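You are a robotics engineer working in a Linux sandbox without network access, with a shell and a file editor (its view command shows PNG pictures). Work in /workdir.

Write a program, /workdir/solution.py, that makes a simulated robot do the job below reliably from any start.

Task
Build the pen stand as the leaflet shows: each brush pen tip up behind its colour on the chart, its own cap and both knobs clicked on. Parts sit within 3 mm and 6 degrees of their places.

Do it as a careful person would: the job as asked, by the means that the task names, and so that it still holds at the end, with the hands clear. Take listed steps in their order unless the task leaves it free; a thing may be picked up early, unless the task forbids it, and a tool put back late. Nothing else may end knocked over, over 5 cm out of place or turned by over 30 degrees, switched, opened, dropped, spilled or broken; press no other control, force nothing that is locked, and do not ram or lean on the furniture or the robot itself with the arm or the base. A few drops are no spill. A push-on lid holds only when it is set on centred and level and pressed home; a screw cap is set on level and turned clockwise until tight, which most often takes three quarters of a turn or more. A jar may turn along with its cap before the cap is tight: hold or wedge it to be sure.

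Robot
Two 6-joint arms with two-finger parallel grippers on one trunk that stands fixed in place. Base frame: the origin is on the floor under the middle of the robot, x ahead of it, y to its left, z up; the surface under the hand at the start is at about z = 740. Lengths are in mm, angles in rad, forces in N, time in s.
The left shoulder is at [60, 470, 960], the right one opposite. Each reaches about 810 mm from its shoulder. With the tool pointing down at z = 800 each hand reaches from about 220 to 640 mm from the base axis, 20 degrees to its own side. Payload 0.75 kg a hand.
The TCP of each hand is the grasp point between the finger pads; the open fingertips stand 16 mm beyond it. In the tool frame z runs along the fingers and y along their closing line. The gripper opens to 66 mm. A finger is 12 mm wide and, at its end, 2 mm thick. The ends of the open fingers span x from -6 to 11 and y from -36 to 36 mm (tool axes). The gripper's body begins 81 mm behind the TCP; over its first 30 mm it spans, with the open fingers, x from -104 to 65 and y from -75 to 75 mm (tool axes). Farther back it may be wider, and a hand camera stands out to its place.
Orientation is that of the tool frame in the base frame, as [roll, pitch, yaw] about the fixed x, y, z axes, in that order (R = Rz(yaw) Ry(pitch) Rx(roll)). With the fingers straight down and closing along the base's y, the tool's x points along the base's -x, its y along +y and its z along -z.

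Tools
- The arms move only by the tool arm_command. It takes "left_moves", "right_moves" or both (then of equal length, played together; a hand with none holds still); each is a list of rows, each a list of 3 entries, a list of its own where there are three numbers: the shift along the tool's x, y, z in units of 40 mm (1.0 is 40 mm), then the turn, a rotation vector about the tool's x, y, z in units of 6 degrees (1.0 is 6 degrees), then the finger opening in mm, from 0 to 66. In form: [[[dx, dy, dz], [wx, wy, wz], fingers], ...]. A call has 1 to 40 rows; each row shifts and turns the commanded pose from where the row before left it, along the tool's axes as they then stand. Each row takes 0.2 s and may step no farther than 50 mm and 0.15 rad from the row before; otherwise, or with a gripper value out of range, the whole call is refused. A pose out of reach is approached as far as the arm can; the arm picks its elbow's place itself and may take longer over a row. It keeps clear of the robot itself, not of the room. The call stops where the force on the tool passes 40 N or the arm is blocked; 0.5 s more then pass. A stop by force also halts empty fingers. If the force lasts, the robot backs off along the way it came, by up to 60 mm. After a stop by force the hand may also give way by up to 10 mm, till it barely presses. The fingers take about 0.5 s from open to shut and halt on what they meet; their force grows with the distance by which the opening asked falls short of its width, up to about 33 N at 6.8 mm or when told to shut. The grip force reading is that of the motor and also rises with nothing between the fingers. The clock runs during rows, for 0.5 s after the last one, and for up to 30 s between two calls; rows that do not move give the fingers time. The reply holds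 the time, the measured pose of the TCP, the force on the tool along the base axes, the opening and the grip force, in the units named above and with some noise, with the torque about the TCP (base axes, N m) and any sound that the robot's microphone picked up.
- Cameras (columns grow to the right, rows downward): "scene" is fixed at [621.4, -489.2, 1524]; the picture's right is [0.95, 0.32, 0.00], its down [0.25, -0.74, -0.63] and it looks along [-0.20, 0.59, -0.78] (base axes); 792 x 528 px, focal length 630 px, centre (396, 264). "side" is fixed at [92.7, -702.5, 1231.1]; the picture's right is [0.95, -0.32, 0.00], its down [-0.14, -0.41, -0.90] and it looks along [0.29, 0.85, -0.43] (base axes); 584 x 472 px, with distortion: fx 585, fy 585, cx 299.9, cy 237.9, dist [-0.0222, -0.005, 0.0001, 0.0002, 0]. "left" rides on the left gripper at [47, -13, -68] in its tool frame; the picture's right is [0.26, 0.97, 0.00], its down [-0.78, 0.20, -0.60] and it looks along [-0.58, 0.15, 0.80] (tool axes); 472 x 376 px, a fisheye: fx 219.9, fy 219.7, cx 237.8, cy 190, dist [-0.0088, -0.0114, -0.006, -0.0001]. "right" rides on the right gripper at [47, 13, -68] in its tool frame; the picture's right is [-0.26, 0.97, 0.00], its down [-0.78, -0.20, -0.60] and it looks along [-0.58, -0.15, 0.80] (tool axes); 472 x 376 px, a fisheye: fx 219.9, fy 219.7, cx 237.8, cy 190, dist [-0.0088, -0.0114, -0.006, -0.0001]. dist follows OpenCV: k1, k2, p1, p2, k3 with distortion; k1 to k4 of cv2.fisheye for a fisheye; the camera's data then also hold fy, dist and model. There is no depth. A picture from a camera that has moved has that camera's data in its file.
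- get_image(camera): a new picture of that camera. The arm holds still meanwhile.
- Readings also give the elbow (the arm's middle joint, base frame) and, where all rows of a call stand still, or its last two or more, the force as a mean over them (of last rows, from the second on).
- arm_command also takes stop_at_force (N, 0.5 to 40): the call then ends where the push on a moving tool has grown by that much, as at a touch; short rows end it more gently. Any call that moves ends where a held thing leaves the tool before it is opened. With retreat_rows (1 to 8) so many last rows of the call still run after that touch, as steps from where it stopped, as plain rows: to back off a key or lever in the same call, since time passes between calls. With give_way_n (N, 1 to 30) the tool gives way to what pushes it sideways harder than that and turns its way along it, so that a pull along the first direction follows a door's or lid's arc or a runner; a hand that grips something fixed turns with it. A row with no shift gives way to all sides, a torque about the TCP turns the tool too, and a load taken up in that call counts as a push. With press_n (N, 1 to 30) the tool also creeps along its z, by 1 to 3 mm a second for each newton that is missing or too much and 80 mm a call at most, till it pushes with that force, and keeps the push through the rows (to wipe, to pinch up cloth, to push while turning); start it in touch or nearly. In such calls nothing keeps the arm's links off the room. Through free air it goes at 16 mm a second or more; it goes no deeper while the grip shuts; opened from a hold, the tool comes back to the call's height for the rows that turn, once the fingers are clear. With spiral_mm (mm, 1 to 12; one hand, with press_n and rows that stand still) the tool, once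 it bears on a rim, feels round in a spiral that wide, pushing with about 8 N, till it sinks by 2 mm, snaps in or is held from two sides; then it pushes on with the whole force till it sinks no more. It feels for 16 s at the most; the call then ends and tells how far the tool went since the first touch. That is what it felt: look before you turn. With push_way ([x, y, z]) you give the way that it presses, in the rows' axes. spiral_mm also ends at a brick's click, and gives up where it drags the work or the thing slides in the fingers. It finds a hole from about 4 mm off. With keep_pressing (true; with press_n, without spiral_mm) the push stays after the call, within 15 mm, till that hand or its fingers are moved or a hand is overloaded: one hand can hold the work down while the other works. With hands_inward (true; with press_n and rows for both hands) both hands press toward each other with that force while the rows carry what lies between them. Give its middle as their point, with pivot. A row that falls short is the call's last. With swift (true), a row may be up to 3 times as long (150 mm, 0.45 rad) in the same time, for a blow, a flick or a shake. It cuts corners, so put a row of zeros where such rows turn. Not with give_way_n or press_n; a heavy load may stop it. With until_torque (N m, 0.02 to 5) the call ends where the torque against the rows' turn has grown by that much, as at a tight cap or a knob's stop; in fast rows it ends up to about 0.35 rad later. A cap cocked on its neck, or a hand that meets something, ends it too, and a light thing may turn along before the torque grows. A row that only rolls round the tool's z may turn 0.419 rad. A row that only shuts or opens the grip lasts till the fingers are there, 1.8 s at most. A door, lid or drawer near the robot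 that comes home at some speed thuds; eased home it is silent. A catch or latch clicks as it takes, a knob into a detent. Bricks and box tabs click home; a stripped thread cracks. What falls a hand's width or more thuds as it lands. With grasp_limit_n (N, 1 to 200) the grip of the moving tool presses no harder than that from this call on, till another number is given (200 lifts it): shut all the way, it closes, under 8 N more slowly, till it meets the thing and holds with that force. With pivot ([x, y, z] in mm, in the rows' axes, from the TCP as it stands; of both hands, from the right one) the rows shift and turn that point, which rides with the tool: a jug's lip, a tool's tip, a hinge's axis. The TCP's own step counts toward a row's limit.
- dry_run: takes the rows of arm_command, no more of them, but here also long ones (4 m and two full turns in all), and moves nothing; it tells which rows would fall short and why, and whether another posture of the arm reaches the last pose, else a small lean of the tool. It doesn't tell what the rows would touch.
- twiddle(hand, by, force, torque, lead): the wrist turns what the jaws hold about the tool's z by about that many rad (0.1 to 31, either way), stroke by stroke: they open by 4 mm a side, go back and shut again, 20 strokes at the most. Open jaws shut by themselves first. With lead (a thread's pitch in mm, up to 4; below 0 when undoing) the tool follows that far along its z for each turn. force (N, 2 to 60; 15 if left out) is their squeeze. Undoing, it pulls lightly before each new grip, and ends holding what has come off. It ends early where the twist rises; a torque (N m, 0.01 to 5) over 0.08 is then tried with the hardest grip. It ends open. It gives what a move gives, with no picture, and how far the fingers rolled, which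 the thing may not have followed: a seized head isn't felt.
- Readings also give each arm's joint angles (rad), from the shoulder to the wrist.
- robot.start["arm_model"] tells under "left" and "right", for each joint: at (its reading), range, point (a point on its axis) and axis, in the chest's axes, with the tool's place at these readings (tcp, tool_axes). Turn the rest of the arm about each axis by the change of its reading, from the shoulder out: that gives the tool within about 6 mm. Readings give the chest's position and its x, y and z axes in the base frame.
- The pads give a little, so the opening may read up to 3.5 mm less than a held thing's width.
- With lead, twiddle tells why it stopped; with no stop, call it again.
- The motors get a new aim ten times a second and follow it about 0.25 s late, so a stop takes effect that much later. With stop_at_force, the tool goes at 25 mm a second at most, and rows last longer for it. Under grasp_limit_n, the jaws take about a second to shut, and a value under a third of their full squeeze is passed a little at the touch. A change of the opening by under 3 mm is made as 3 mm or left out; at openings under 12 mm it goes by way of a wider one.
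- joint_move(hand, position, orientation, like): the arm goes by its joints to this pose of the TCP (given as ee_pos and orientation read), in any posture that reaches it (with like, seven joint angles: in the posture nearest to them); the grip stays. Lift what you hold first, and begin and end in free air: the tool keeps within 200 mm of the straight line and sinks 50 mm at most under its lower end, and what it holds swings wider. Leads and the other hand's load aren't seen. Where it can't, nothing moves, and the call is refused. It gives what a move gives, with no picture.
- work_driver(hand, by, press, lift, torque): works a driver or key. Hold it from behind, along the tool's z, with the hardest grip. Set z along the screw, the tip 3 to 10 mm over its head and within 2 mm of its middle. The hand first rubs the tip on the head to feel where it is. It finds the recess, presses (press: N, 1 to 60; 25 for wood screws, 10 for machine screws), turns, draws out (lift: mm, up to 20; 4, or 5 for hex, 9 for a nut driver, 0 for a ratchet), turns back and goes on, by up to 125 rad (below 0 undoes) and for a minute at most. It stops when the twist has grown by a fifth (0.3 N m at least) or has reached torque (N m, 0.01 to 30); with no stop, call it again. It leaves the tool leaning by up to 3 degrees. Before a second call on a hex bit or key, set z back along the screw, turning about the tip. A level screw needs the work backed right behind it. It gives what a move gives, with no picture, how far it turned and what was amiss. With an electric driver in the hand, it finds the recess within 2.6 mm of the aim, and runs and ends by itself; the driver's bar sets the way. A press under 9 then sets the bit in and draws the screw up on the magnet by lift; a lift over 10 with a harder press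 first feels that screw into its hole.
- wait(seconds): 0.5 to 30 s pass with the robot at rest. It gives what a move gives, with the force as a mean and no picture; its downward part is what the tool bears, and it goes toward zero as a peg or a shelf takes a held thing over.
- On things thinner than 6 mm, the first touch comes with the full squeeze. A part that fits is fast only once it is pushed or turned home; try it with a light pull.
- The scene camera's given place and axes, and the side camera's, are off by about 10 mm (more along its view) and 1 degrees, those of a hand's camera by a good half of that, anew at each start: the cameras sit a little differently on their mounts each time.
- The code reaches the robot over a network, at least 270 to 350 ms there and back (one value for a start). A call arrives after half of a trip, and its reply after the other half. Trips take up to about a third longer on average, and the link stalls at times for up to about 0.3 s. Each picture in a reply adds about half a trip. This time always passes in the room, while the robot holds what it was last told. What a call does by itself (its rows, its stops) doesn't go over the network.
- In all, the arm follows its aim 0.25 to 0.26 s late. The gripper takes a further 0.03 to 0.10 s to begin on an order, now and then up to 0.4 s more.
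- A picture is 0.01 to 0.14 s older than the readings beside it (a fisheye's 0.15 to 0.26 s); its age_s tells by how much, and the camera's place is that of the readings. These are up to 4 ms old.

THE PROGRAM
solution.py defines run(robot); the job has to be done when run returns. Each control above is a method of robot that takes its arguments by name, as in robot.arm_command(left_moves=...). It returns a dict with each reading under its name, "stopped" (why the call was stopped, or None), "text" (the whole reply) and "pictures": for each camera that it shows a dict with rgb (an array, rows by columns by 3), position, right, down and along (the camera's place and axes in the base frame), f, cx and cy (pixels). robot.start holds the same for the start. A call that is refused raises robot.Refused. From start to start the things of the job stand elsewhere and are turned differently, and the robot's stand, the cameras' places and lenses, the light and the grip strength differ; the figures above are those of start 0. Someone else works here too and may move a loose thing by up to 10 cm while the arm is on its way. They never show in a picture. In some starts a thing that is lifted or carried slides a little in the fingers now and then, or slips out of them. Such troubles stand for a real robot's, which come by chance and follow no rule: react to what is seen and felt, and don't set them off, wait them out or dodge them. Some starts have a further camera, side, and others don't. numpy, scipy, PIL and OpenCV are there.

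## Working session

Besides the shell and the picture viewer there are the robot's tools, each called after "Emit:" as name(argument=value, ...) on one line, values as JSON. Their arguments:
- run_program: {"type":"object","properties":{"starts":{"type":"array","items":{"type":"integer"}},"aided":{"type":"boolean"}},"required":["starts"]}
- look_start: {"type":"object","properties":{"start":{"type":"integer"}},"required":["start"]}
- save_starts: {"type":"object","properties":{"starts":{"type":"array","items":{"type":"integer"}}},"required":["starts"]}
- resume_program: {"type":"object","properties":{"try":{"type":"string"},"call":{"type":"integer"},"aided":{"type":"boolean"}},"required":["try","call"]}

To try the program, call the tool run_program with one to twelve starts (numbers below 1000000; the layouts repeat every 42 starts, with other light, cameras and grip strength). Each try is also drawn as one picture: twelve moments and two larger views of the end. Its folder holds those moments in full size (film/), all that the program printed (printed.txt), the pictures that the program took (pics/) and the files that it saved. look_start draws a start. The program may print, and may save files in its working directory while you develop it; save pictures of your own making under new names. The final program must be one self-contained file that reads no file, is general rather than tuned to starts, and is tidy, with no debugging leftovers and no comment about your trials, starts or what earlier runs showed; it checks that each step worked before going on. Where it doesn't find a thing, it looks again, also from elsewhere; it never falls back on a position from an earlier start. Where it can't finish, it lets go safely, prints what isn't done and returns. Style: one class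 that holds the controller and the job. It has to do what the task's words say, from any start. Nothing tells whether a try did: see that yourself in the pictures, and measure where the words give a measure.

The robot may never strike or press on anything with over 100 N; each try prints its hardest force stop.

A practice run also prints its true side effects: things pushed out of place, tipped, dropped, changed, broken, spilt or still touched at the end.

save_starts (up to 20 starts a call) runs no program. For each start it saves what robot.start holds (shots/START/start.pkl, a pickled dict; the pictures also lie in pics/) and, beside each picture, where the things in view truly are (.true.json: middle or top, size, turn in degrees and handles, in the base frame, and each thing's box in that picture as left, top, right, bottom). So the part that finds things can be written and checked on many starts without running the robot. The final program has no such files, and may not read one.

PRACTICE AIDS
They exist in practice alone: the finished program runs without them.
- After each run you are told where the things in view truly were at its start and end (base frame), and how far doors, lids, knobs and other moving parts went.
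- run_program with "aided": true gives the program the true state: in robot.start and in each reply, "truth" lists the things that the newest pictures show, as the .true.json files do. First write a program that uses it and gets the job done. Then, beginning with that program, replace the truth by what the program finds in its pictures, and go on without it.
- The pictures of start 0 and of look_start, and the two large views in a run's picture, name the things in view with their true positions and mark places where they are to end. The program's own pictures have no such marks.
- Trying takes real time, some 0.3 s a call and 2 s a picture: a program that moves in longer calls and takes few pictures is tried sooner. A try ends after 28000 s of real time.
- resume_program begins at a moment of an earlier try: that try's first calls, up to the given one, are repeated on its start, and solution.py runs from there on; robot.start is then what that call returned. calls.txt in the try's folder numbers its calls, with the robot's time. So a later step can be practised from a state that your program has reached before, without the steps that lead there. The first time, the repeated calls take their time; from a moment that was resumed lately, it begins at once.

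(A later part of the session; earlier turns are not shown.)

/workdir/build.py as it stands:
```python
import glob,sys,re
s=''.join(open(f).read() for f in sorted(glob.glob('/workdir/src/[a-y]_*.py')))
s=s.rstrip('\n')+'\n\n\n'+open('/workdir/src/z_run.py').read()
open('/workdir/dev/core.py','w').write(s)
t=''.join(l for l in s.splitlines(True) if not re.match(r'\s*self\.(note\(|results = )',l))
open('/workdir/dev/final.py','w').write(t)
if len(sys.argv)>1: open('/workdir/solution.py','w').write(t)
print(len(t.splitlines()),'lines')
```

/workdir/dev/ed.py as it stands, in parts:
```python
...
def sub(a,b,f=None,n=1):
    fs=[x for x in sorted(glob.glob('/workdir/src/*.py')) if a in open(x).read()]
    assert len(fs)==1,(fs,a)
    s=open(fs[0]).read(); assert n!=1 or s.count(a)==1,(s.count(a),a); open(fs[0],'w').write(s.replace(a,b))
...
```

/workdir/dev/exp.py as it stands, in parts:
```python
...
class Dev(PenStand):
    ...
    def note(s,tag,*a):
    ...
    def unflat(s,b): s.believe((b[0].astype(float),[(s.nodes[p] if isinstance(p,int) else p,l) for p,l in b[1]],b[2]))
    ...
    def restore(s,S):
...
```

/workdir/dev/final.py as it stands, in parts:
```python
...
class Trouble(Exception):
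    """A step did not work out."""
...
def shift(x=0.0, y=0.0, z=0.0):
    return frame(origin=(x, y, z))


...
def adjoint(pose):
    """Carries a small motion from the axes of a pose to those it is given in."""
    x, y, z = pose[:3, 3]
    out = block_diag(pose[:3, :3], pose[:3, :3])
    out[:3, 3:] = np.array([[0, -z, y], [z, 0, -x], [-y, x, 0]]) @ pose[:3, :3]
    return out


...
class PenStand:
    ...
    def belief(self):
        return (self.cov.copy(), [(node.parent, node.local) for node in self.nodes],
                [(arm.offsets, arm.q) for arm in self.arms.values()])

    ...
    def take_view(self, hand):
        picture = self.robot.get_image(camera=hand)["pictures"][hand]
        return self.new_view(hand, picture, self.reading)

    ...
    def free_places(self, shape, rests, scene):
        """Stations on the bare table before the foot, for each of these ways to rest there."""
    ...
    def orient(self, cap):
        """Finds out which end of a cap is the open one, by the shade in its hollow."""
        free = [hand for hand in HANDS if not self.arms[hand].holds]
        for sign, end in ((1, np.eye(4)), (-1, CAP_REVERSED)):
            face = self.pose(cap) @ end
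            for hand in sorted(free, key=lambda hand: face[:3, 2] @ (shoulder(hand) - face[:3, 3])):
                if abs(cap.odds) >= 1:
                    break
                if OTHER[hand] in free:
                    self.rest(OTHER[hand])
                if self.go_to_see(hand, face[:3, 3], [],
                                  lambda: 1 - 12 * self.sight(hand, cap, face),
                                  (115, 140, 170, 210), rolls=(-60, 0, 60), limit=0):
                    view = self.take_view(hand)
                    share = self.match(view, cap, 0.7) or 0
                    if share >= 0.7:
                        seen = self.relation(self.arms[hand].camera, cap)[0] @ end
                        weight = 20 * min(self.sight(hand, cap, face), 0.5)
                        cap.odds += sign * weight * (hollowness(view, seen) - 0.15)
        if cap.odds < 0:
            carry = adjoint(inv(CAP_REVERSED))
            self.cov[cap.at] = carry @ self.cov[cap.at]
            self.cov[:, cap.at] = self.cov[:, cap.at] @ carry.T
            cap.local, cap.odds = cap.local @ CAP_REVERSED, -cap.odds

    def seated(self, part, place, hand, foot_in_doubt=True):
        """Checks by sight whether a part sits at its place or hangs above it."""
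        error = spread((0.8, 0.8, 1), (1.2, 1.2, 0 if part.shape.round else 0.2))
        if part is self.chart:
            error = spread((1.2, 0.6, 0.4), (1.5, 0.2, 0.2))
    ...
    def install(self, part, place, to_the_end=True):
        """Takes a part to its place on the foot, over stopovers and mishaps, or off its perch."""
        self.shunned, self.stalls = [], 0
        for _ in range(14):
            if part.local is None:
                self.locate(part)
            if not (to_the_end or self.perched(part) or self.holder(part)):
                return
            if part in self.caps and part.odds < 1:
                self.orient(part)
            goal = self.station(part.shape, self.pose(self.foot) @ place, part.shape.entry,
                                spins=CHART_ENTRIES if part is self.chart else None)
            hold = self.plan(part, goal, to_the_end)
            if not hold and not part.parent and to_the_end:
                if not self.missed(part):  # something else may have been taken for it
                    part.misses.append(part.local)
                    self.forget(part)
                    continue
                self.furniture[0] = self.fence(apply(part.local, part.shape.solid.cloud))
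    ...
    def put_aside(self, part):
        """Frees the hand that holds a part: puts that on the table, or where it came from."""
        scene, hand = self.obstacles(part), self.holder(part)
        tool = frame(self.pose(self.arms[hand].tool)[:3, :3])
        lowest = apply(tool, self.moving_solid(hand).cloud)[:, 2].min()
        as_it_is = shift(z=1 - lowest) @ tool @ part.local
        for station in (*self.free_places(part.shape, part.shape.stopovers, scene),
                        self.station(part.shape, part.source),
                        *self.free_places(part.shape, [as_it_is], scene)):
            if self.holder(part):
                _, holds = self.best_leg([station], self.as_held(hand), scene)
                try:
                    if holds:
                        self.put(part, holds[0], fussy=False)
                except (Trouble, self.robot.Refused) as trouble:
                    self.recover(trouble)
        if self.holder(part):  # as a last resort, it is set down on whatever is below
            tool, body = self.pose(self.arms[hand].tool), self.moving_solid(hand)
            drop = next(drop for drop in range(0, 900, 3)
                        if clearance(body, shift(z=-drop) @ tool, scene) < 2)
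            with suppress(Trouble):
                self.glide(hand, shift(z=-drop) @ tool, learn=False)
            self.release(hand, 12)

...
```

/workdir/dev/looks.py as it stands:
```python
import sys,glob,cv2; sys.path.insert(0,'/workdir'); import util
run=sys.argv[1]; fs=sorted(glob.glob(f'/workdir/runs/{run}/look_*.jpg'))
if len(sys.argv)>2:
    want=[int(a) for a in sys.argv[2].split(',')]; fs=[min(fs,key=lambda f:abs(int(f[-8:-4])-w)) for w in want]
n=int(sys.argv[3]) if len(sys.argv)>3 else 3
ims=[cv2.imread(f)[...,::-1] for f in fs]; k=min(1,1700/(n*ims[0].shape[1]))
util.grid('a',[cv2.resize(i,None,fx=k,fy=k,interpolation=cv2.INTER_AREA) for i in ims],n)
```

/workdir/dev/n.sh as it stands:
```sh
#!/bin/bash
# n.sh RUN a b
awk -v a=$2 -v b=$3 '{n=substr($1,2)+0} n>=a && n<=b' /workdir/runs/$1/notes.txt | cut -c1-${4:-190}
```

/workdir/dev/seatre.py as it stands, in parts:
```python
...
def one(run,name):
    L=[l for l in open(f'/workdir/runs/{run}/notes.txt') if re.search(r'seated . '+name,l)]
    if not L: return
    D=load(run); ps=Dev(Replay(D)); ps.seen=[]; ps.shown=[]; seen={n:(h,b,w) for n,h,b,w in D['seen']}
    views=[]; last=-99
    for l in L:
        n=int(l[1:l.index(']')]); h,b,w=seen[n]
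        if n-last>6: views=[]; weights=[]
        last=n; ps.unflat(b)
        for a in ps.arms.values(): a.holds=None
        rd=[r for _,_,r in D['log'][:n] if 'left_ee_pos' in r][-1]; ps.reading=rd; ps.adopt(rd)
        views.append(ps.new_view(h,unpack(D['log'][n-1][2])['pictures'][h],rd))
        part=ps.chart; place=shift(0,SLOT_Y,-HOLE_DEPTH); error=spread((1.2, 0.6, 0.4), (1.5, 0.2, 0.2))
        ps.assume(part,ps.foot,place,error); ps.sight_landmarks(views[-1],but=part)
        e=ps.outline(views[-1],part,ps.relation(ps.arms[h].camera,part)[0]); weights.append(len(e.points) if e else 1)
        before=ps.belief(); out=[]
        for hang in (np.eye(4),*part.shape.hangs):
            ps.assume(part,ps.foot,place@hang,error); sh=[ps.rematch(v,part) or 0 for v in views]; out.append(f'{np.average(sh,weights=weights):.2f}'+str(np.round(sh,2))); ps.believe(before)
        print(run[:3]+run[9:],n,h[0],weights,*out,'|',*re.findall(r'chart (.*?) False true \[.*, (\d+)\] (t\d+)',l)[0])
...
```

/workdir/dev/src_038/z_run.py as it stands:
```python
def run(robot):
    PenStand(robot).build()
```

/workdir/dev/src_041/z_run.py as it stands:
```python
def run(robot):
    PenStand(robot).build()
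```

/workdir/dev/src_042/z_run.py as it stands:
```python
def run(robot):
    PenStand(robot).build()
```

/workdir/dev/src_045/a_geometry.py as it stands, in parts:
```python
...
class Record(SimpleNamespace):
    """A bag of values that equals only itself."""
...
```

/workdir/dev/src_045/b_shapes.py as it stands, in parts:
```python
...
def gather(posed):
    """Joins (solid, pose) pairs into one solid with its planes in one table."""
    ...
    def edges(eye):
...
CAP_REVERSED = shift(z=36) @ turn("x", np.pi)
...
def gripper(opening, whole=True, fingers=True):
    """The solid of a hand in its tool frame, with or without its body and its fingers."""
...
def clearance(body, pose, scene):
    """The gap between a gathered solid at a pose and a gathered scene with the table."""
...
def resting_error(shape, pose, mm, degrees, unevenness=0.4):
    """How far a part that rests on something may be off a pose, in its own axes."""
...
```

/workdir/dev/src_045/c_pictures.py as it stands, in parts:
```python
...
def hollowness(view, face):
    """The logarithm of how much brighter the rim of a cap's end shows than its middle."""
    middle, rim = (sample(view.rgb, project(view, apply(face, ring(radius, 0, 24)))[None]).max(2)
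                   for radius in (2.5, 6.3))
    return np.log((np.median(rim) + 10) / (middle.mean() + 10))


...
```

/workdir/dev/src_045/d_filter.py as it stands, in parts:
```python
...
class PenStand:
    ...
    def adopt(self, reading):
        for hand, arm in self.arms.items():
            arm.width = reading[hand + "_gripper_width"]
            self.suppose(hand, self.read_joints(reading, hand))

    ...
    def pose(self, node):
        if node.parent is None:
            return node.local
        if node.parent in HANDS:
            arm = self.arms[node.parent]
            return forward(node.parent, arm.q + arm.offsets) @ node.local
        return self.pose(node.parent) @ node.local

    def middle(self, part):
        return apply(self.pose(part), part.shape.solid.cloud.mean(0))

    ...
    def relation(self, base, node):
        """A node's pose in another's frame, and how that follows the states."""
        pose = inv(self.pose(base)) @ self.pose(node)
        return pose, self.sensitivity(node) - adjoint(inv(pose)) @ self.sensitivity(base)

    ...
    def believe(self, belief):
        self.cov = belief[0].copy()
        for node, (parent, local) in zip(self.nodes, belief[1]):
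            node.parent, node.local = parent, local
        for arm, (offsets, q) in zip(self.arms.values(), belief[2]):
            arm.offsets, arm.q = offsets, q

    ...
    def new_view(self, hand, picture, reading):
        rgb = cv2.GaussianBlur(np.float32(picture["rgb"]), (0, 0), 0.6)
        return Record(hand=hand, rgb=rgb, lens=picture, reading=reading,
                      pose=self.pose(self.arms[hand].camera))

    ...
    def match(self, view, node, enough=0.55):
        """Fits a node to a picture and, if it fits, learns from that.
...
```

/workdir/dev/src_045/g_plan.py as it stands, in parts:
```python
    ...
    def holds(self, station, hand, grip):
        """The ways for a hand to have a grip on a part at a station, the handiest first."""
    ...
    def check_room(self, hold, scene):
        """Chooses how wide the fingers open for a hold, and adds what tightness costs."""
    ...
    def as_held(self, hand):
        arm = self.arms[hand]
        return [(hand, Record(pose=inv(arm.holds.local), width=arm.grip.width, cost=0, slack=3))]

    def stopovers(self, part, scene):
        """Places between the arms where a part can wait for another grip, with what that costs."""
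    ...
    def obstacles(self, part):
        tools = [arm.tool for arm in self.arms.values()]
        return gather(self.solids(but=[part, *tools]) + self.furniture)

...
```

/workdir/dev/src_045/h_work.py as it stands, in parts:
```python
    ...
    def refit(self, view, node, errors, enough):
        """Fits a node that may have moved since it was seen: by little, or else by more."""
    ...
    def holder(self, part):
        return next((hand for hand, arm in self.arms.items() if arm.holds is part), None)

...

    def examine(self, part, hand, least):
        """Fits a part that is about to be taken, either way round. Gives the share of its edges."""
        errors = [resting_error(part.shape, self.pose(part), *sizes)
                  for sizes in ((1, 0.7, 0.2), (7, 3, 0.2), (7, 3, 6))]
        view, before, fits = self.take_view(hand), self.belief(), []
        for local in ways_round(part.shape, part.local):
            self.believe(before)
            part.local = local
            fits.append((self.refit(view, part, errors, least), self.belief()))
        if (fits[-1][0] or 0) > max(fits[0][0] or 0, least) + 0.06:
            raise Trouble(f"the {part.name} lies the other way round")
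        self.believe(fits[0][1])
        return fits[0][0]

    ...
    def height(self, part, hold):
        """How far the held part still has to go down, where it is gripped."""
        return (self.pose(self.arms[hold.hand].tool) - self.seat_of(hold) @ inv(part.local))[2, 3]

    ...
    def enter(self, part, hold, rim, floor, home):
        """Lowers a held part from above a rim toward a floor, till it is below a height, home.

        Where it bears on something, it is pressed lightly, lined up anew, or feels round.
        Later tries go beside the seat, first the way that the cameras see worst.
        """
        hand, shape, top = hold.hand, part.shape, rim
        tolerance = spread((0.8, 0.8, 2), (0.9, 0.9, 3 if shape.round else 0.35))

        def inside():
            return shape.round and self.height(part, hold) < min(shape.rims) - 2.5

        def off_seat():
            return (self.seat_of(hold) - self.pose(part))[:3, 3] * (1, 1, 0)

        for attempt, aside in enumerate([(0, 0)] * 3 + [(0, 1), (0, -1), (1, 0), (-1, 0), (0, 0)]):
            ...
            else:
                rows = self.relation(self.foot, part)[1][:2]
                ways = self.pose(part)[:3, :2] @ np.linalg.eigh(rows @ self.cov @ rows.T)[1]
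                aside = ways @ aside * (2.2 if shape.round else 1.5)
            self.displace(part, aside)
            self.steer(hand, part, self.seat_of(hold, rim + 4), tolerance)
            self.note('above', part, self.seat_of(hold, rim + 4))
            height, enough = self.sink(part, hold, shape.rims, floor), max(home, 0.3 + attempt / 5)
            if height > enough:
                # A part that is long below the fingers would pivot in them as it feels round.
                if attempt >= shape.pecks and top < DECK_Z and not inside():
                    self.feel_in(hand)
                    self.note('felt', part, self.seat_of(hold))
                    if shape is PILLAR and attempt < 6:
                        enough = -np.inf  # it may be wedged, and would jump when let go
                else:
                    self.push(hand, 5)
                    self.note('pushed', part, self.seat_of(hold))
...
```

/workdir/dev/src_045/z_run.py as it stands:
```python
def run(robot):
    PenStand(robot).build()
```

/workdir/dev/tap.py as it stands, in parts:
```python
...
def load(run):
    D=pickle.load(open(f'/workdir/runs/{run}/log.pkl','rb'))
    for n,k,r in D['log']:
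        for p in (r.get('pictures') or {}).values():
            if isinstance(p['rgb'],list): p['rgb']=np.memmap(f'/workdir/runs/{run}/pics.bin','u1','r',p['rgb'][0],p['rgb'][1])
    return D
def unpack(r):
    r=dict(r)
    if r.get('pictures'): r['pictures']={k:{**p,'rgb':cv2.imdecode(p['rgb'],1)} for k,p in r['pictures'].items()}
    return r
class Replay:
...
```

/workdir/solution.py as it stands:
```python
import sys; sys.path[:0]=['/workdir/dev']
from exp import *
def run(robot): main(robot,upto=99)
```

View /workdir/v/a.png

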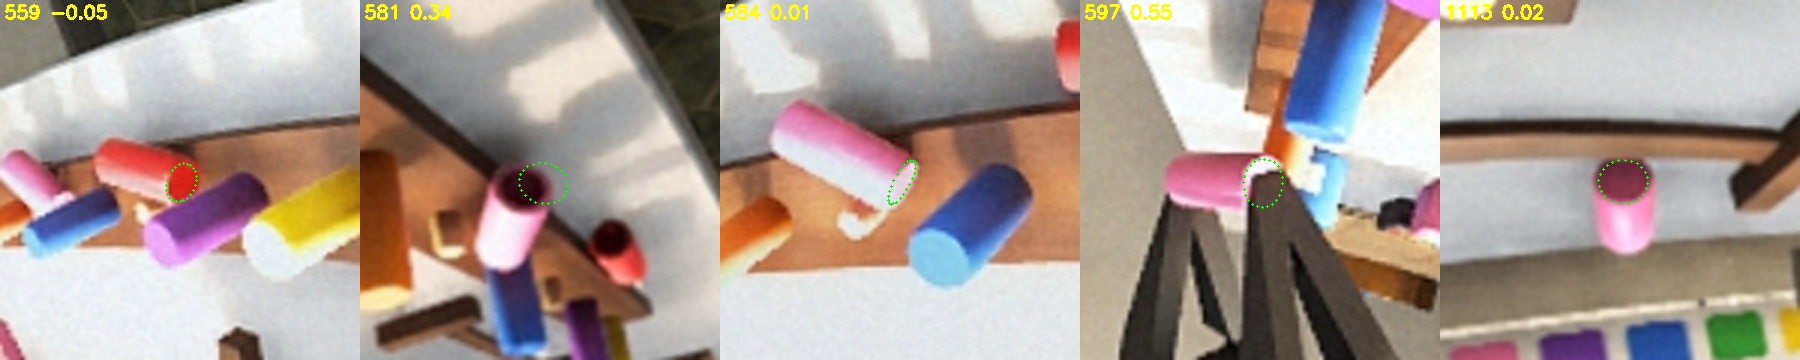

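```bash
cd /workdir && dev/n.sh 046_start161 738 852 150 | sed -E 's/ q \[.*\] gape/ gape/' | grep -v -E "down|above|off 22"; python3 dev/looks.py 046_start161 758,760,781,783,803,805 3
```

```text
[741]  seated r orange cap 1.10 0.61 True true [574, 12, 878] t0 est [575.8 15.0 878.1]
[741] === done orange cap 1444
[744]  end l yellow cap 0.36 0.45
[747]  end r yellow cap 0.13 0.46
[749]  end r yellow cap 0.43 0.38
[752]  end l yellow cap 0.34 0.65
[752] odds 0.00
[752] plan yellow cap take  right grip 90.00 [2.5 -11.5 18.0] lean 0.38 gape 16 cost 0.79
[757]  look r yellow cap 0.86 0.84 
[759] off 0 [1.3 0.1 -0.2 -0.2 0.3 -0.2]
[760] TROUBLE the yellow cap is not where it should be
[768]  find yellow cap 3 1.09  up 0.00
[771]  end l yellow cap 0.39 0.54
[774]  end r yellow cap 0.12 0.42
[776]  end r yellow cap 0.43 0.71
[776] odds 1.62
[776] plan yellow cap take  right grip 90.00 [-2.5 -11.5 18.0] lean 15.01 gape 16 cost 1.53
[780]  look r yellow cap 0.90 0.84 
[782] off 0 [-1.3 -0.3 -0.3 0.2 -0.3 0.1]
[783] TROUBLE the yellow cap is not where it should be
[791]  find yellow cap 3 1.12  up 0.01
[794]  end l yellow cap 0.40 0.50
[797]  end r yellow cap 0.44 0.65
[800]  end l yellow cap 0.32 0.62
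[800] odds 0.00
[800] plan yellow cap take  right grip 90.00 [-2.5 -11.5 18.0] lean 30.00 gape 16 cost 2.73
[805]  look r yellow cap 0.63 0.55 
[805] TROUBLE the yellow cap is not where it should be
[812]  find yellow cap 3 1.13  up 0.00
[815]  end l yellow cap 0.45 0.96
[815] odds 3.98
[815] plan yellow cap take  right grip 64.00 [-10.1 -0.0 32.1] lean 38.48 gape 16 cost 1.80
[820]  look r yellow cap 0.88 0.96 
[824] off 0 [-0.2 0.1 0.3 -0.2 0.1 0.3]
[827]  track r [0.9] [-1.6 -0.3 -1.0 -0.4 0.2 0.0] doubt 1.73 w 15.40 
[827] plan yellow cap put GOAL right grip 64.18 [-8.6 0.1 33.2] lean 64.09 gape 16 cost 2.17
[829]  track r f1.00 d0.71 d0.58 [0.83, 0.79, 0.74, 0.7] [-1.3 -0.4 -1.1 -0.6 0.1 0.0] doubt 0.95 w 15.40 
[831]  track r f1.00 d0.65 d0.65 [0.79, 0.73, 0.66, 0.6] [-1.2 -0.5 -1.2 -0.7 0.1 0.0] doubt 0.90 w 15.40 
[837]    TEXT ['heard: snap']
[842]  seated r yellow cap 1.15 0.61 True 
[842] === done yellow cap 1729
[842] plan green cap take  right grip 38.00 [-1.7 0.0 30.3] lean 37.37 gape 16 cost 1.62
[844]  look r green cap 0.18 
[844] TROUBLE the green cap is not where it should be
[850]  find green cap 3 1.26  up 1.00
[850] plan green cap take  right grip 38.00 [-1.7 0.0 30.3] lean 38.27 gape 16 cost 1.64
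```

View /workdir/v/a.png

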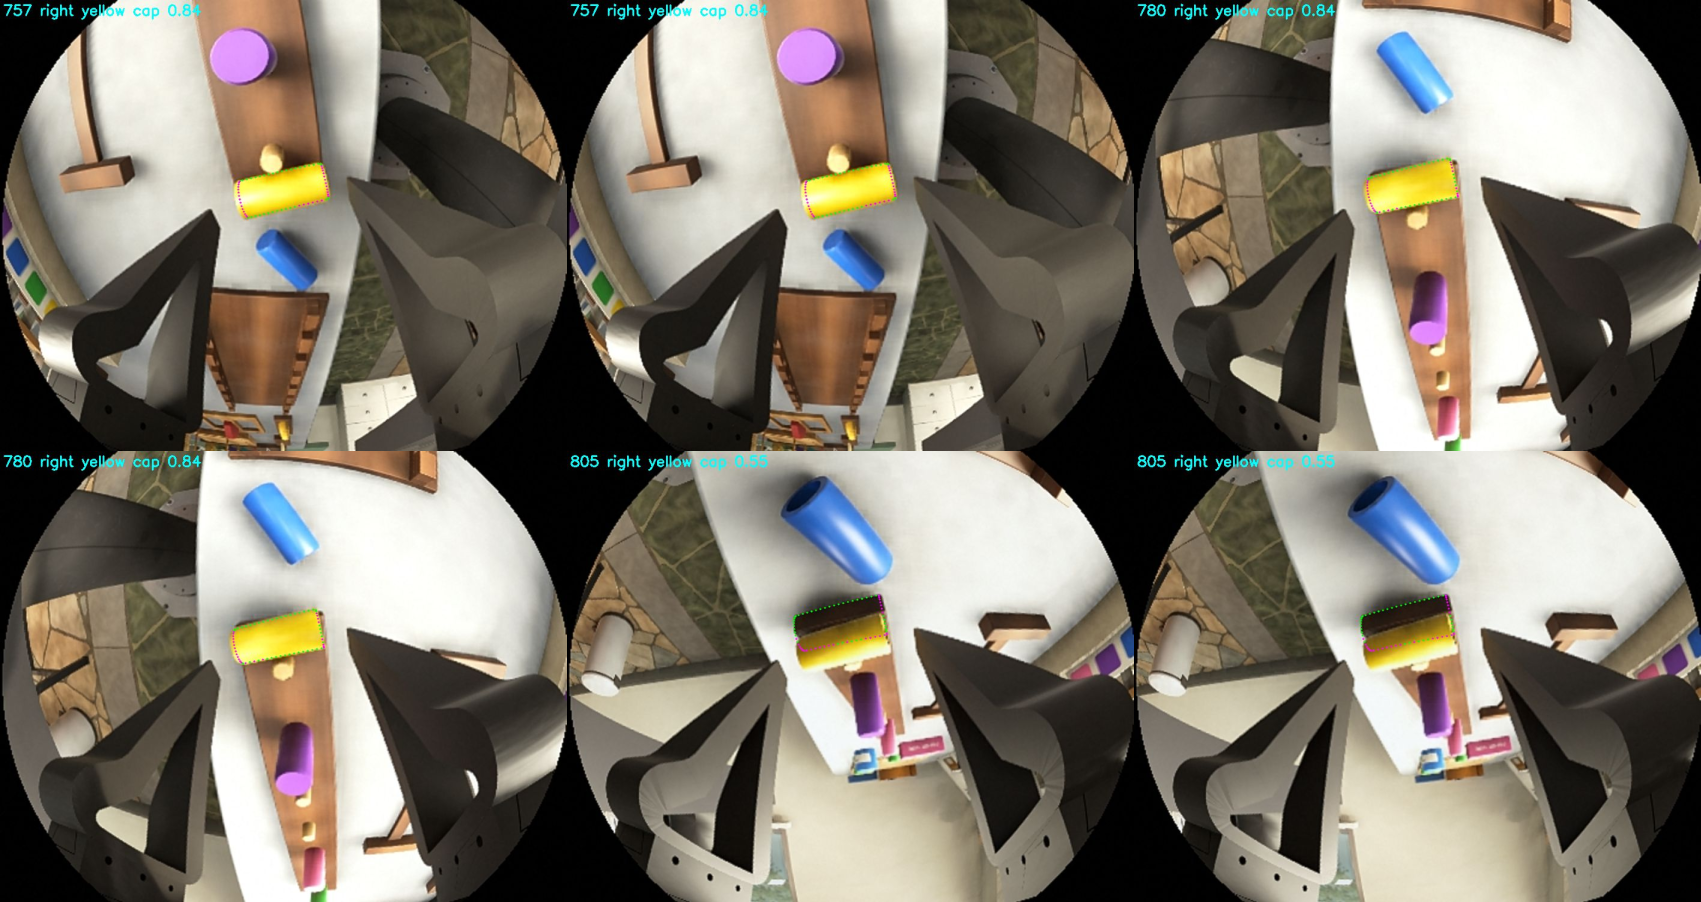

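```bash
cd /workdir && cat dev/ed.py; cat > dev/t141.py <<'EOF'
import sys; sys.path[:0]=['/workdir/dev']
from exp import *
run='046_start141'
D=load(run); S=pickle.load(open(f'runs/{run}/snaps.pkl','rb'))
ps=Dev(Replay(D)); ps.seen=[]; ps.shown=[]; ps.log=lambda *a:0
print(sorted(S)[-12:])
ps.restore(S[557]); 
b=[s for s in D['seen'] if s[0]==571][0]; ps.unflat(b[2]); ps.reading=D['log'][568][2]
cap=ps.caps[0]; arm=ps.arms['left']; arm.holds=cap; arm.grip=Record(width=17)
ps.shunned=[]; ps.stalls=0
scene=ps.obstacles(cap); opts=ps.as_held('left'); print(opts[0][1].pose.round(2))
for stop,toll in ps.stopovers(cap,scene):
    H=ps.holds(stop,'left',opts[0][1])
    out=[]
    for h in H[:4]:
        ps.check_room(h,scene); 
        body=gather([(gripper(25,fingers=False),np.eye(4))]); fi=gather([(gripper(23,False),np.eye(4))])
        out.append((round(h.cost,1),round(clearance(body,h.tool,scene),1),round(clearance(fi,h.tool,scene),1)))
    print(stop.pose[:3,3].round(),stop.pose[:3,2].round(1),len(H),out)
EOF
python3 dev/t141.py; grep -n "def grips" -A26 src/b_shapes.py; grep -n "def end_grips" -A10 src/b_shapes.py; grep -n "def laid_down" -A8 src/b_shapes.py
```

```text
import glob
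def sub(a,b,f=None,n=1):
    fs=[x for x in sorted(glob.glob('/workdir/src/*.py')) if a in open(x).read()]
    assert len(fs)==1,(fs,a)
    s=open(fs[0]).read(); assert n!=1 or s.count(a)==1,(s.count(a),a); open(fs[0],'w').write(s.replace(a,b))
def method(name,text):
    import re
    for x in sorted(glob.glob('/workdir/src/*.py')):
        s=open(x).read(); m=re.search(r'^    def '+name+r'\(.*?(?=^    (def |@|# ---)|\Z)',s,re.S|re.M)
        if m: open(x,'w').write(s[:m.start()]+(text.strip('\n')+'\n\n' if text else '')+s[m.end():]); return
    assert 0,name
[430, 463, 521, 557, 578, 608, 677, 729, 762, 793, 820, 844]
[[ 0.34  0.    0.94 -4.45]
 [ 0.01 -1.   -0.    0.2 ]
 [ 0.94  0.01 -0.34 31.39]
 [ 0.    0.    0.    1.  ]]
[349.  33. 740.] [0. 0. 1.] 11 [(np.float64(inf), np.float64(-41.2), np.float32(15.1)), (np.float64(inf), np.float64(-41.2), np.float32(11.5)), (np.float64(inf), np.float64(-41.2), np.float64(23.6)), (np.float64(inf), np.float64(-41.2), np.float32(22.5))]
[349.  93. 740.] [0. 0. 1.] 14 [(np.float64(inf), np.float64(-41.2), np.float64(23.6)), (np.float64(inf), np.float64(-41.2), np.float32(6.1)), (np.float64(inf), np.float64(-41.2), np.float64(23.6)), (np.float64(inf), np.float64(-41.2), np.float32(8.1))]
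[343.  33. 748.] [1. 0. 0.] 4 [(np.float64(inf), np.float32(30.0), np.float64(-7.4)), (np.float64(inf), np.float32(19.9), np.float64(-9.4)), (np.float64(inf), np.float64(2.7), np.float64(-10.3)), (np.float64(inf), np.float32(30.0), np.float64(-4.3))]
[343.  93. 748.] [1. 0. 0.] 4 [(np.float64(inf), np.float32(30.0), np.float64(-4.3)), (np.float64(inf), np.float32(24.3), np.float64(-7.4)), (np.float64(inf), np.float32(-2.9), np.float64(-10.3)), (np.float64(inf), np.float32(28.2), np.float64(-7.3))]
[338.  30. 748.] [0.6 0.8 0. ] 6 [(np.float64(inf), np.float32(30.0), np.float64(-4.3)), (np.float64(inf), np.float32(30.0), np.float64(-7.3)), (np.float64(inf), np.float32(21.1), np.float64(-7.4)), (np.float64(inf), np.float32(12.7), np.float64(-9.2))]
[338.  90. 748.] [0.6 0.8 0. ] 7 [(np.float64(inf), np.float32(30.0), np.float64(-7.3)), (np.float64(inf), np.float32(30.0), np.float64(-4.3)), (np.float64(inf), np.float32(15.1), np.float64(-9.2)), (np.float64(inf), np.float32(20.9), np.float64(-7.4))]
[338.  60. 748.] [ 0.6 -0.8  0. ] 1 [(np.float64(inf), np.float32(3.9), np.float64(-7.3))]
[338. 120. 748.] [ 0.6 -0.8  0. ] 6 [(np.float64(inf), np.float32(26.3), np.float64(-7.3)), (np.float64(inf), np.float32(30.0), np.float64(-7.4)), (np.float64(inf), np.float32(12.6), np.float64(-9.2)), (np.float64(inf), np.float32(16.9), np.float64(-9.4))]
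[379.  33. 748.] [-1.  0.  0.] 5 [(np.float64(inf), np.float32(25.8), np.float64(-4.3)), (np.float64(inf), np.float32(14.5), np.float64(-7.4)), (np.float64(inf), np.float32(30.0), np.float64(-7.3)), (np.float64(inf), np.float32(1.2), np.float64(-9.4))]
[379.  93. 748.] [-1.  0.  0.] 6 [(np.float64(inf), np.float32(24.7), np.float64(-7.4)), (np.float64(inf), np.float32(30.0), np.float64(-4.3)), (np.float64(inf), np.float32(5.0), np.float64(-9.4)), (np.float64(inf), np.float32(-7.5), np.float64(-10.3))]
172:def grips(width, places, leans, depths=(4, 10)):
173-    """Poses of the tool on a part: at places (x, z, cost), leaning from its upright."""
174-    return [Record(pose=shift(x, 0, z) @ pointing(0, lean, roll) @ shift(-2.5, 0, -depth),
175-                   width=width, slack=0, cost=cost + 0.05 * depth + (lean / 75) ** 2 + roll / 400)
176-            for (x, z, cost), lean, roll, depth in product(places, leans, (0, 180), depths)]
177-
178-
179-def end_grips(length):
180-    """Poses of the tool that pinch a short round part by its two ends."""
181-    return [Record(**{**vars(grip), "pose": shift(z=length / 2) @ turn("x", np.pi / 2) @ grip.pose})
182-            for grip in grips(length, [(0, 0, 0.5)], (0,), (9, 11.5))]
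183-
184-
185-def nudges(height):
186-    """Poses of the tool with the lowest corner of its shut fingertips on top of a part."""
187-    return [Record(pose=shift(z=height) @ pointing(0, lean, roll) @ shift(-corner, 0, -15),
188-                   width=0, slack=0, cost=(lean / 50) ** 2 + roll / 400)
189-            for lean in range(10, 80, 10) for roll, corner in ((0, 7), (180, 0))]
190-
191-
192-def laid_down(middle, radius, yaws):
193-    return [turn("z", radians(yaw)) @ shift(-middle, 0, radius) @ LYING for yaw in yaws]
194-
195-
196-def column(z0, z1, count=4):
197-    return np.linspace((0, 0, z0), (0, 0, z1), count)
198-
179:def end_grips(length):
180-    """Poses of the tool that pinch a short round part by its two ends."""
181-    return [Record(**{**vars(grip), "pose": shift(z=length / 2) @ turn("x", np.pi / 2) @ grip.pose})
182-            for grip in grips(length, [(0, 0, 0.5)], (0,), (9, 11.5))]
183-
184-
185-def nudges(height):
186-    """Poses of the tool with the lowest corner of its shut fingertips on top of a part."""
187-    return [Record(pose=shift(z=height) @ pointing(0, lean, roll) @ shift(-corner, 0, -15),
188-                   width=0, slack=0, cost=(lean / 50) ** 2 + roll / 400)
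189-            for lean in range(10, 80, 10) for roll, corner in ((0, 7), (180, 0))]
192:def laid_down(middle, radius, yaws):
193-    return [turn("z", radians(yaw)) @ shift(-middle, 0, radius) @ LYING for yaw in yaws]
194-
195-
196-def column(z0, z1, count=4):
197-    return np.linspace((0, 0, z0), (0, 0, z1), count)
198-
199-
200-def sleeve(radius, z0, z1):
```

```bash
cd /workdir && python3 - <<'EOF'
import re,glob
from collections import Counter
for d in sorted(glob.glob('runs/04[0126]_*')):
    cur=None; out=[]
    try: L=open(d+'/notes.txt').read().splitlines()
    except: continue
    for l in L:
        m=re.match(r'\[\d+\] plan (.*?) (take|put)',l)
        if m: cur=m.group(1)
        m=re.match(r'\[(\d+)\]\s+(pushed|felt) \[\S+ \S+ (\S+)',l)
        if m and cur and 'cap' in cur and float(m.group(3))>14: out.append((m.group(1),cur[:3],m.group(3)))
    if out: print(d,len(out),out[:4])
EOF
```

```text
runs/046_start141 18 [('865', 'pin', '28.8'), ('881', 'pin', '26.7'), ('891', 'pin', '26.6'), ('902', 'pin', '26.7')]
runs/046_start165 1 [('653', 'yel', '28.4')]
```

```bash
cd /workdir && python3 - <<'EOF'
import sys; sys.path[:0]=['dev']
from ed import *
sub('''    def examine(self, part, hand, least):
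        """Fits a part that is about to be taken, either way round. Gives the share of its edges."""
        errors = [resting_error(part.shape, self.pose(part), *sizes)
                  for sizes in ((1, 0.7, 0.2), (7, 3, 0.2), (7, 3, 6))]
        view, before, fits = self.take_view(hand), self.belief(), []
''','''    def upsets(self, part):
        """How far a loose part may be from where it was seen: hardly, sideways, or in height."""
        return [resting_error(part.shape, self.pose(part), *sizes)
                for sizes in ((1, 0.7, 0.2), (7, 3, 0.2), (7, 3, 6))]

    def examine(self, part, hand, least):
        """Fits a part that is about to be taken, either way round. Gives the share of its edges."""
        errors, view, before, fits = self.upsets(part), self.take_view(hand), self.belief(), []
''')
sub('''                    share = self.match(view, cap, 0.7) or 0
                    self.note('end',''','''                    errors = [np.zeros(6)] if cap.parent else self.upsets(cap)
                    share = self.refit(view, cap, errors, 0.7) or 0
                    self.note('end',''')
sub('''        if cap.odds < 0:
            carry = adjoint(inv(CAP_REVERSED))
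            self.cov[cap.at] = carry @ self.cov[cap.at]
            self.cov[:, cap.at] = self.cov[:, cap.at] @ carry.T
            cap.local, cap.odds = cap.local @ CAP_REVERSED, -cap.odds
''','''        if cap.odds < 0:
            self.reverse(cap, -cap.odds)

    def reverse(self, cap, odds):
        """Takes the other end of a cap for the open one."""
        carry = adjoint(inv(CAP_REVERSED))
        self.cov[cap.at] = carry @ self.cov[cap.at]
        self.cov[:, cap.at] = self.cov[:, cap.at] @ carry.T
        cap.local, cap.odds = cap.local @ CAP_REVERSED, odds
''')
sub('''            if part in self.caps and part.odds < 1:
                self.orient(part)
            goal''','''            if part in self.caps and part.odds < 1 and not self.holder(part):
                self.orient(part)
            goal''')
sub('''            if height > enough:
                # A part''','''            highest.append(height)
            if part in self.caps and attempt and min(highest) > 20:  # it bears on the brush's tip
                self.reverse(part, 0.7)
                raise Trouble(f"the {part.name} is upside down")
            if height > enough:
                # A part'''.replace('highest','touches'))
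sub('''        hand, shape, top = hold.hand, part.shape, rim
''','''        hand, shape, top, touches = hold.hand, part.shape, rim, []
''')
sub('''        for station in (*self.free_places(part.shape, part.shape.stopovers, scene),
                        self.station''','''        # Fingertips that stand out beyond the part need it to be let go a little higher.
        rests = [shift(z=z) @ rest for z in (0, 6) for rest in part.shape.stopovers]
        for station in (*self.free_places(part.shape, rests, scene),
                        self.station''')
EOF
python3 build.py && awk 'length>100' dev/final.py; grep -n "stopovers=" src/b_shapes.py; grep -n "def refit" -A3 src/h_work.py; grep -n "class Node" -A14 src/*.py | head -30
```

```text
2285 lines
229:    rests=[shift(z=12), shift()], stopovers=[], entry=19.5, rims=[19.5], home=3, snap=False,
239:    rests=[shift(z=5)], stopovers=[], entry=6, rims=[6], home=3, snap=False, pecks=1,
257:    stopovers=[shift()] + laid_down(35, 9, (-90, 90, 180)),
268:    snap=True, pecks=2, stopovers=[shift()], hangs=[shift(z=11)], rack=None, nudges=nudges(18),
277:    snap=False, pecks=2, stopovers=laid_down(68, 7, (-50, 0, 50)), hangs=[shift(z=14)],
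288:    stopovers=[shift()] + laid_down(18, 8.3, (0, 55, -55, 180)),
3:    def refit(self, view, node, errors, enough):
4-        """Fits a node that may have moved since it was seen: by little, or else by more."""
5-        before, last, fits = self.belief(), self.pose(node), []
6-        for k, error in enumerate(errors):
```

```bash
cd /workdir && cat > dev/t141.py <<'EOF'
import sys; sys.path[:0]=['/workdir/dev']
from exp import *
from multiprocessing import Pool
def one(run):
    D=load(run); S=pickle.load(open(f'runs/{run}/snaps.pkl','rb')); out=[]
    ps=Dev(Replay(D)); ps.seen=[]; ps.shown=[]; ps.log=lambda *a:0
    for e in D['ends']:
        n,name,lens,rel,end,sight,share,pose,truth=e
        ps.restore(S[max(k for k in S if k<=n)])
        b=[s for s in D['seen'] if s[0]==n][0]; ps.unflat(b[2]); r=D['log'][n-1][2]
        ps.reading=[x[2] for x in D['log'][:n] if 'left_ee_pos' in x[2]][-1]
        for h,a in ps.arms.items(): a.width=b[3][h][0]; a.holds=ps.nodes[b[3][h][1]] if b[3][h][1] else None
        hand=b[1]; view=ps.new_view(hand,lens,ps.reading); cap=[c for c in ps.caps if c.name==name][0]
        m0=ps.middle(cap); errors=[np.zeros(6)] if cap.parent else ps.upsets(cap)
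        sh=ps.refit(view,cap,errors,0.7) or 0
        seen=ps.relation(ps.arms[hand].camera,cap)[0]@end
        v=Record(lens=lens,rgb=lens['rgb'].astype('f4'),pose=np.eye(4))
        out.append(f"{run} {n} {name} sight {sight:.2f} share {share or 0:.2f}->{sh:.2f} z {m0[2]:.0f}->{ps.middle(cap)[2]:.0f} d {norm((m0-ps.middle(cap))[:2]):.0f} end {end[2,2]:.0f} hol {hollowness(v,rel@end):.2f}->{hollowness(view,seen):.2f}")
    return out
if __name__=='__main__':
    with Pool(2) as P:
        for o in P.imap(one,sys.argv[1:]): print('\n'.join(o))
EOF
python3 dev/t141.py 046_start141 046_start161 046_start126 046_start143 046_start145 046_start165 045_start35 045_start15 | cut -c5-
```

```text
start141 559 red cap sight 0.35 share 1.00->1.00 z 758->759 d 1 end 1 hol -0.05->-0.05
start141 581 pink cap sight 0.62 share 0.22->0.99 z 759->759 d 6 end 1 hol 0.34->0.76
start141 584 pink cap sight 0.10 share 0.90->0.97 z 759->759 d 4 end -1 hol 0.01->0.01
start141 597 pink cap sight 0.19 share 0.93->0.93 z 797->797 d 1 end -1 hol 0.55->0.54
start141 1113 pink cap sight 0.72 share 0.96->0.96 z 749->749 d 1 end -1 hol 0.02->0.04
start161 643 blue cap sight 0.23 share 1.00->1.00 z 759->759 d 1 end 1 hol 0.45->0.40
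start161 710 orange cap sight 0.66 share 1.00->1.00 z 749->748 d 1 end 1 hol 0.85->0.84
start161 744 yellow cap sight 0.36 share 0.45->0.92 z 749->756 d 11 end 1 hol 0.10->0.41
start161 747 yellow cap sight 0.13 share 0.46->0.96 z 749->749 d 14 end 1 hol 0.14->0.04
start161 749 yellow cap sight 0.43 share 0.38->0.90 z 749->750 d 4 end -1 hol -0.02->-0.02
start161 752 yellow cap sight 0.34 share 0.65->0.95 z 749->750 d 4 end -1 hol -0.07->0.01
start161 771 yellow cap sight 0.39 share 0.54->0.90 z 750->750 d 21 end 1 hol -0.15->0.49
start161 774 yellow cap sight 0.12 share 0.42->0.99 z 750->751 d 6 end 1 hol 0.18->0.01
start161 776 yellow cap sight 0.43 share 0.71->0.97 z 750->751 d 4 end -1 hol -0.06->0.03
start161 794 yellow cap sight 0.40 share 0.50->0.95 z 750->750 d 16 end 1 hol -0.12->0.54
start161 797 yellow cap sight 0.44 share 0.65->0.97 z 750->751 d 4 end -1 hol 0.03->-0.02
start161 800 yellow cap sight 0.32 share 0.62->0.90 z 750->751 d 5 end -1 hol 0.09->0.01
start161 815 yellow cap sight 0.45 share 0.96->0.93 z 759->759 d 1 end 1 hol 0.62->0.59
start126 537 orange cap sight 0.25 share 0.97->0.95 z 759->758 d 1 end 1 hol 0.04->0.04
start126 540 orange cap sight 0.18 share 0.89->0.89 z 758->758 d 0 end 1 hol 0.03->0.01
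start126 559 yellow cap sight 0.53 share 0.96->0.94 z 759->758 d 1 end 1 hol 0.35->0.34
start143 645 green cap sight 0.33 share 0.96->0.96 z 759->759 d 0 end 1 hol -0.05->-0.05
start143 667 red cap sight 0.25 share 0.91->0.93 z 759->759 d 0 end 1 hol 0.32->0.31
start143 670 red cap sight 0.71 share 0.99->1.00 z 759->759 d 1 end -1 hol 0.01->0.00
start145 654 red cap sight 0.42 share 0.95->0.97 z 758->758 d 0 end 1 hol 0.24->0.32
start145 678 yellow cap sight 0.51 share 0.91->0.94 z 758->759 d 1 end 1 hol 0.87->0.86
start165 519 red cap sight 0.43 share 1.00->1.00 z 759->759 d 0 end 1 hol 0.34->0.34
start165 539 yellow cap sight 0.66 share 1.00->1.00 z 759->759 d 0 end 1 hol 0.49->0.49
start35 58 orange cap sight 0.82 share 0.54->1.00 z 757->747 d 4 end 1 hol 0.03->0.78
start35 61 orange cap sight 0.57 share 1.00->1.00 z 757->756 d 3 end -1 hol -0.04->-0.02
start35 83 yellow cap sight 0.38 share 0.97->0.97 z 759->759 d 1 end 1 hol 0.70->0.63
start35 106 blue cap sight 0.28 share 1.00->1.00 z 759->759 d 1 end 1 hol 0.21->0.20
start35 109 blue cap sight 0.27 share 1.00->1.00 z 759->759 d 1 end 1 hol 0.27->0.27
start35 111 blue cap sight 0.75 share 0.97->0.96 z 759->759 d 1 end -1 hol 0.05->0.06
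start15 59 red cap sight 0.69 share 1.00->1.00 z 758->758 d 1 end 1 hol 0.60->0.60
start15 80 pink cap sight 0.52 share 0.28->1.00 z 759->758 d 12 end 1 hol 0.01->0.48
start15 83 pink cap sight 0.10 share 0.30->0.93 z 759->759 d 9 end -1 hol 0.14->0.01
```

```bash
cd /workdir && cat > dev/t2.py <<'EOF'
import sys,re,glob; sys.path[:0]=['/workdir/dev']
from exp import *
from multiprocessing import Pool
def one(run):
    D=load(run); S=pickle.load(open(f'runs/{run}/snaps.pkl','rb')); out=[]
    ps=Dev(Replay(D)); ps.seen=[]; ps.shown=[]; ps.log=lambda *a:0
    for l in open(f'runs/{run}/notes.txt'):
        m=re.match(r'\[(\d+)\] plan (\w+ cap) take',l)
        if not m: continue
        later=[s for s in D['seen'] if s[0]>int(m.group(1))]
        if not later: continue
        b=later[0]; n=b[0]; cap=[c for c in ps.caps if c.name==m.group(2)][0]
        if S: ps.restore(S[max([k for k in S if k<=n],default=min(S))])
        ps.unflat(b[2])
        if cap.local is None or cap.parent or abs(cap.local[2,2])>.8: continue
        ps.reading=[x[2] for x in D['log'][:n] if 'left_ee_pos' in x[2]][-1]
        for h,a in ps.arms.items(): a.width=b[3][h][0]; a.holds=None
        hand=b[1]; view=ps.new_view(hand,unpack(D['log'][n-1][2])['pictures'][hand],ps.reading)
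        z=ps.middle(cap)[2]; before=ps.belief(); res=[]; errors=ps.upsets(cap)
        for dz in (0,10 if z<753 else -10):
            ps.believe(before); cap.local=shift(z=dz)@cap.local; m0=ps.middle(cap)
            sh=ps.refit(view,cap,errors,0.55) or 0; res.append((round(float(sh),2),round(ps.middle(cap)[2]),round(norm((m0-ps.middle(cap))[:2]))))
        out.append(f"{run[:3]}_{run[9:]} {n} {cap.name[:3]} {res} {'SWITCH' if res[1][0]>max(res[0][0],.55)+.06 else ''}".replace(', ',','))
    return out
if __name__=='__main__':
    with Pool(2) as P:
        for o in P.imap(one,[d.split('/')[-1] for a in sys.argv[1:] for d in sorted(glob.glob(f'runs/{a}_*'))]):
            if o: print('\n'.join(o))
EOF
python3 dev/t2.py 046 045 042
```

```text
046_126 542 ora [(0.96,758,1),(0.97,749,5)] 
046_126 562 yel [(0.96,759,1),(0.87,749,2)] 
046_126 609 ora [(1.0,748,14),(1.0,750,14)] 
046_126 642 yel [(0.99,747,1),(0.99,750,1)] 
046_141 561 red [(0.97,759,1),(0.94,749,8)] 
046_141 587 pin [(0.91,759,5),(0.95,756,4)] 
046_141 611 red [(1.0,751,2),(0.97,748,3)] 
046_141 619 red [(0.93,749,1),(0.86,754,1)] 
046_141 629 red [(0.94,750,3),(0.96,747,5)] 
046_141 652 red [(0.99,748,2),(0.86,757,2)] 
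046_141 846 pin [(0.96,751,2),(1.0,752,4)] 
046_141 1115 pin [(0.91,749,1),(0.74,759,1)] 
046_143 647 gre [(0.91,759,1),(0.89,749,1)] 
046_143 673 red [(0.97,759,0),(0.94,749,4)] 
046_143 787 gre [(0.9,748,3),(0.9,750,4)] 
046_145 656 red [(0.94,758,0),(0.89,749,1)] 
046_145 681 yel [(0.97,759,1),(0.93,749,13)] 
046_145 700 red [(1.0,750,14),(1.0,750,14)] 
046_161 646 blu [(0.7,758,3),(0.72,749,14)] 
046_161 712 ora [(0.93,748,1),(0.97,742,2)] 
046_161 755 yel [(0.87,750,4),(0.97,759,4)] SWITCH
046_161 778 yel [(0.87,750,2),(0.91,760,1)] 
046_161 803 yel [(0.62,750,2),(0.9,760,1)] SWITCH
046_161 818 yel [(0.88,759,0),(0.91,749,11)] 
046_161 876 blu [(0.91,748,1),(0.91,749,1)] 
046_165 521 red [(0.97,759,0),(0.88,749,3)] 
046_165 542 yel [(0.96,759,0),(0.87,749,1)] 
046_165 562 red [(1.0,748,1),(1.0,751,2)] 
046_165 635 yel [(0.99,746,1),(0.99,750,1)] 
045_0 61 ora [(0.97,758,1),(0.91,749,3)] 
045_0 81 yel [(0.91,759,2),(0.86,749,1)] 
045_15 62 red [(0.94,758,2),(0.96,758,2)] 
045_15 86 pin [(0.9,758,9),(0.72,749,3)] 
045_17 62 gre [(0.99,758,1),(0.96,748,1)] 
045_17 82 red [(0.93,759,1),(0.9,749,3)] 
045_19 63 red [(0.94,759,1),(0.89,749,1)] 
045_19 84 yel [(0.93,758,0),(0.94,749,4)] 
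045_35 64 ora [(0.93,756,1),(1.0,746,2)] SWITCH
045_35 86 yel [(0.99,759,1),(0.89,749,4)] 
045_35 113 blu [(0.94,759,1),(0.54,749,0)] 
045_39 65 red [(0.86,759,0),(0.8,749,2)] 
045_39 85 yel [(0.93,759,0),(0.86,749,1)] 
042_33 602 gre [(1.0,759,2),(1.0,749,3)] 
042_43 556 yel [(0.97,750,7),(1.0,759,4)] 
042_43 580 yel [(0.85,759,0),(0.86,761,3)] 
042_45 582 gre [(0.93,758,2),(0.88,748,3)] 
042_46 520 ora [(0.86,759,1),(0.94,749,3)] SWITCH
042_47 619 pin [(0.94,759,2),(1.0,749,8)] 
042_51 535 ora [(0.96,759,0),(0.87,749,1)] 
```

```bash
cd /workdir && python3 - <<'EOF'
import sys; sys.path[:0]=['dev']
from ed import *
sub("errors = [np.zeros(6)] if cap.parent else self.upsets(cap)\n","errors = [np.zeros(6)] if cap.parent else self.upsets(cap)[::2]\n")
EOF
python3 build.py; cat > dev/t3.py <<'EOF'
import sys; sys.path[:0]=['/workdir/dev']
from exp import *
from multiprocessing import Pool
def one(a):
    run,name,calls=a
    D=load(run); S=pickle.load(open(f'runs/{run}/snaps.pkl','rb')); out=[]
    ps=Dev(Replay(D)); ps.seen=[]; ps.shown=[]; ps.log=lambda *a:0
    ps.restore(S[max(k for k in S if k<=calls[0])]); cap=[c for c in ps.caps if c.name==name][0]
    for i,n in enumerate(calls):
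        b=[s for s in D['seen'] if s[0]==n][0]
        ps.reading=[x[2] for x in D['log'][:n] if 'left_ee_pos' in x[2]][-1]
        if not i: ps.unflat(b[2])
        else: ps.adopt(ps.reading)
        for h,a in ps.arms.items(): a.width=b[3][h][0]; a.holds=None
        hand=b[1]; view=ps.new_view(hand,unpack(D['log'][n-1][2])['pictures'][hand],ps.reading)
        m0=ps.middle(cap); errors=ps.upsets(cap)[::2 if n!=calls[-1] else 1]
        sh=ps.refit(view,cap,errors,0.7 if n!=calls[-1] else .55) or 0
        out.append(f"{n}: {sh:.2f} z {m0[2]:.0f}->{ps.middle(cap)[2]:.1f} d {norm((m0-ps.middle(cap))[:2]):.0f}")
    return run+' '+' | '.join(out)
if __name__=='__main__':
    with Pool(2) as P:
        for o in P.imap(one,[('046_start161','yellow cap',(744,755)),('046_start161','yellow cap',(771,778)),('046_start161','yellow cap',(794,803)),('046_start141','pink cap',(581,587)),('045_start15','pink cap',(80,86)),('045_start35','orange cap',(58,64))]): print(o)
EOF
python3 dev/t3.py
```

```text
2285 lines
046_start161 744: 0.92 z 749->756.2 d 11 | 755: 0.96 z 756->759.5 d 6
046_start161 771: 0.98 z 750->753.6 d 12 | 778: 0.91 z 754->757.6 d 10
046_start161 794: 0.98 z 750->756.8 d 6 | 803: 0.96 z 757->758.0 d 4
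046_start141 581: 0.99 z 759->758.8 d 6 | 587: 0.90 z 759->758.7 d 1
045_start15 80: 1.00 z 759->759.2 d 12 | 86: 0.94 z 759->758.7 d 1
045_start35 58: 1.00 z 757->746.8 d 4 | 64: 0.96 z 747->748.6 d 3
```

```bash
cd /workdir && cp -r src dev/src_047 && python3 build.py 1 && awk 'length>100' solution.py; grep -n -E "note\(|results = results|truth|open\(|pickle" solution.py; python3 -m pyflakes solution.py 2>&1 | head; python3 -c "import solution; print(solution.run)"; head -30 solution.py
```

```text
2285 lines
python3.13: No module named pyflakes
<function run at 0x7fd914a974c0>
"""Builds the pen stand with two arms, guided by the two hand cameras.

Models of the parts are fitted to the edges in the pictures. One Kalman filter
holds the places of all parts along with the errors of the joints and of the
camera mounts, so the robot calibrates itself while it works. Lengths are in mm,
poses are 4 x 4 matrices, and a small motion is a shift followed by a rotation
vector, both in the axes of the thing that moves.
"""
from contextlib import suppress
from functools import lru_cache
from itertools import product
from types import SimpleNamespace

import cv2
import numpy as np
from numpy import radians
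from numpy.linalg import inv, norm
from scipy.linalg import block_diag
from scipy.optimize import lsq_linear
from scipy.spatial import ConvexHull
from scipy.spatial.transform import Rotation

TABLE = 740.0
HANDS = ("left", "right")
OTHER = {"left": "right", "right": "left"}
SIDE = {"left": -1.0, "right": 1.0}
OPEN = 66.0


class Record(SimpleNamespace):
```

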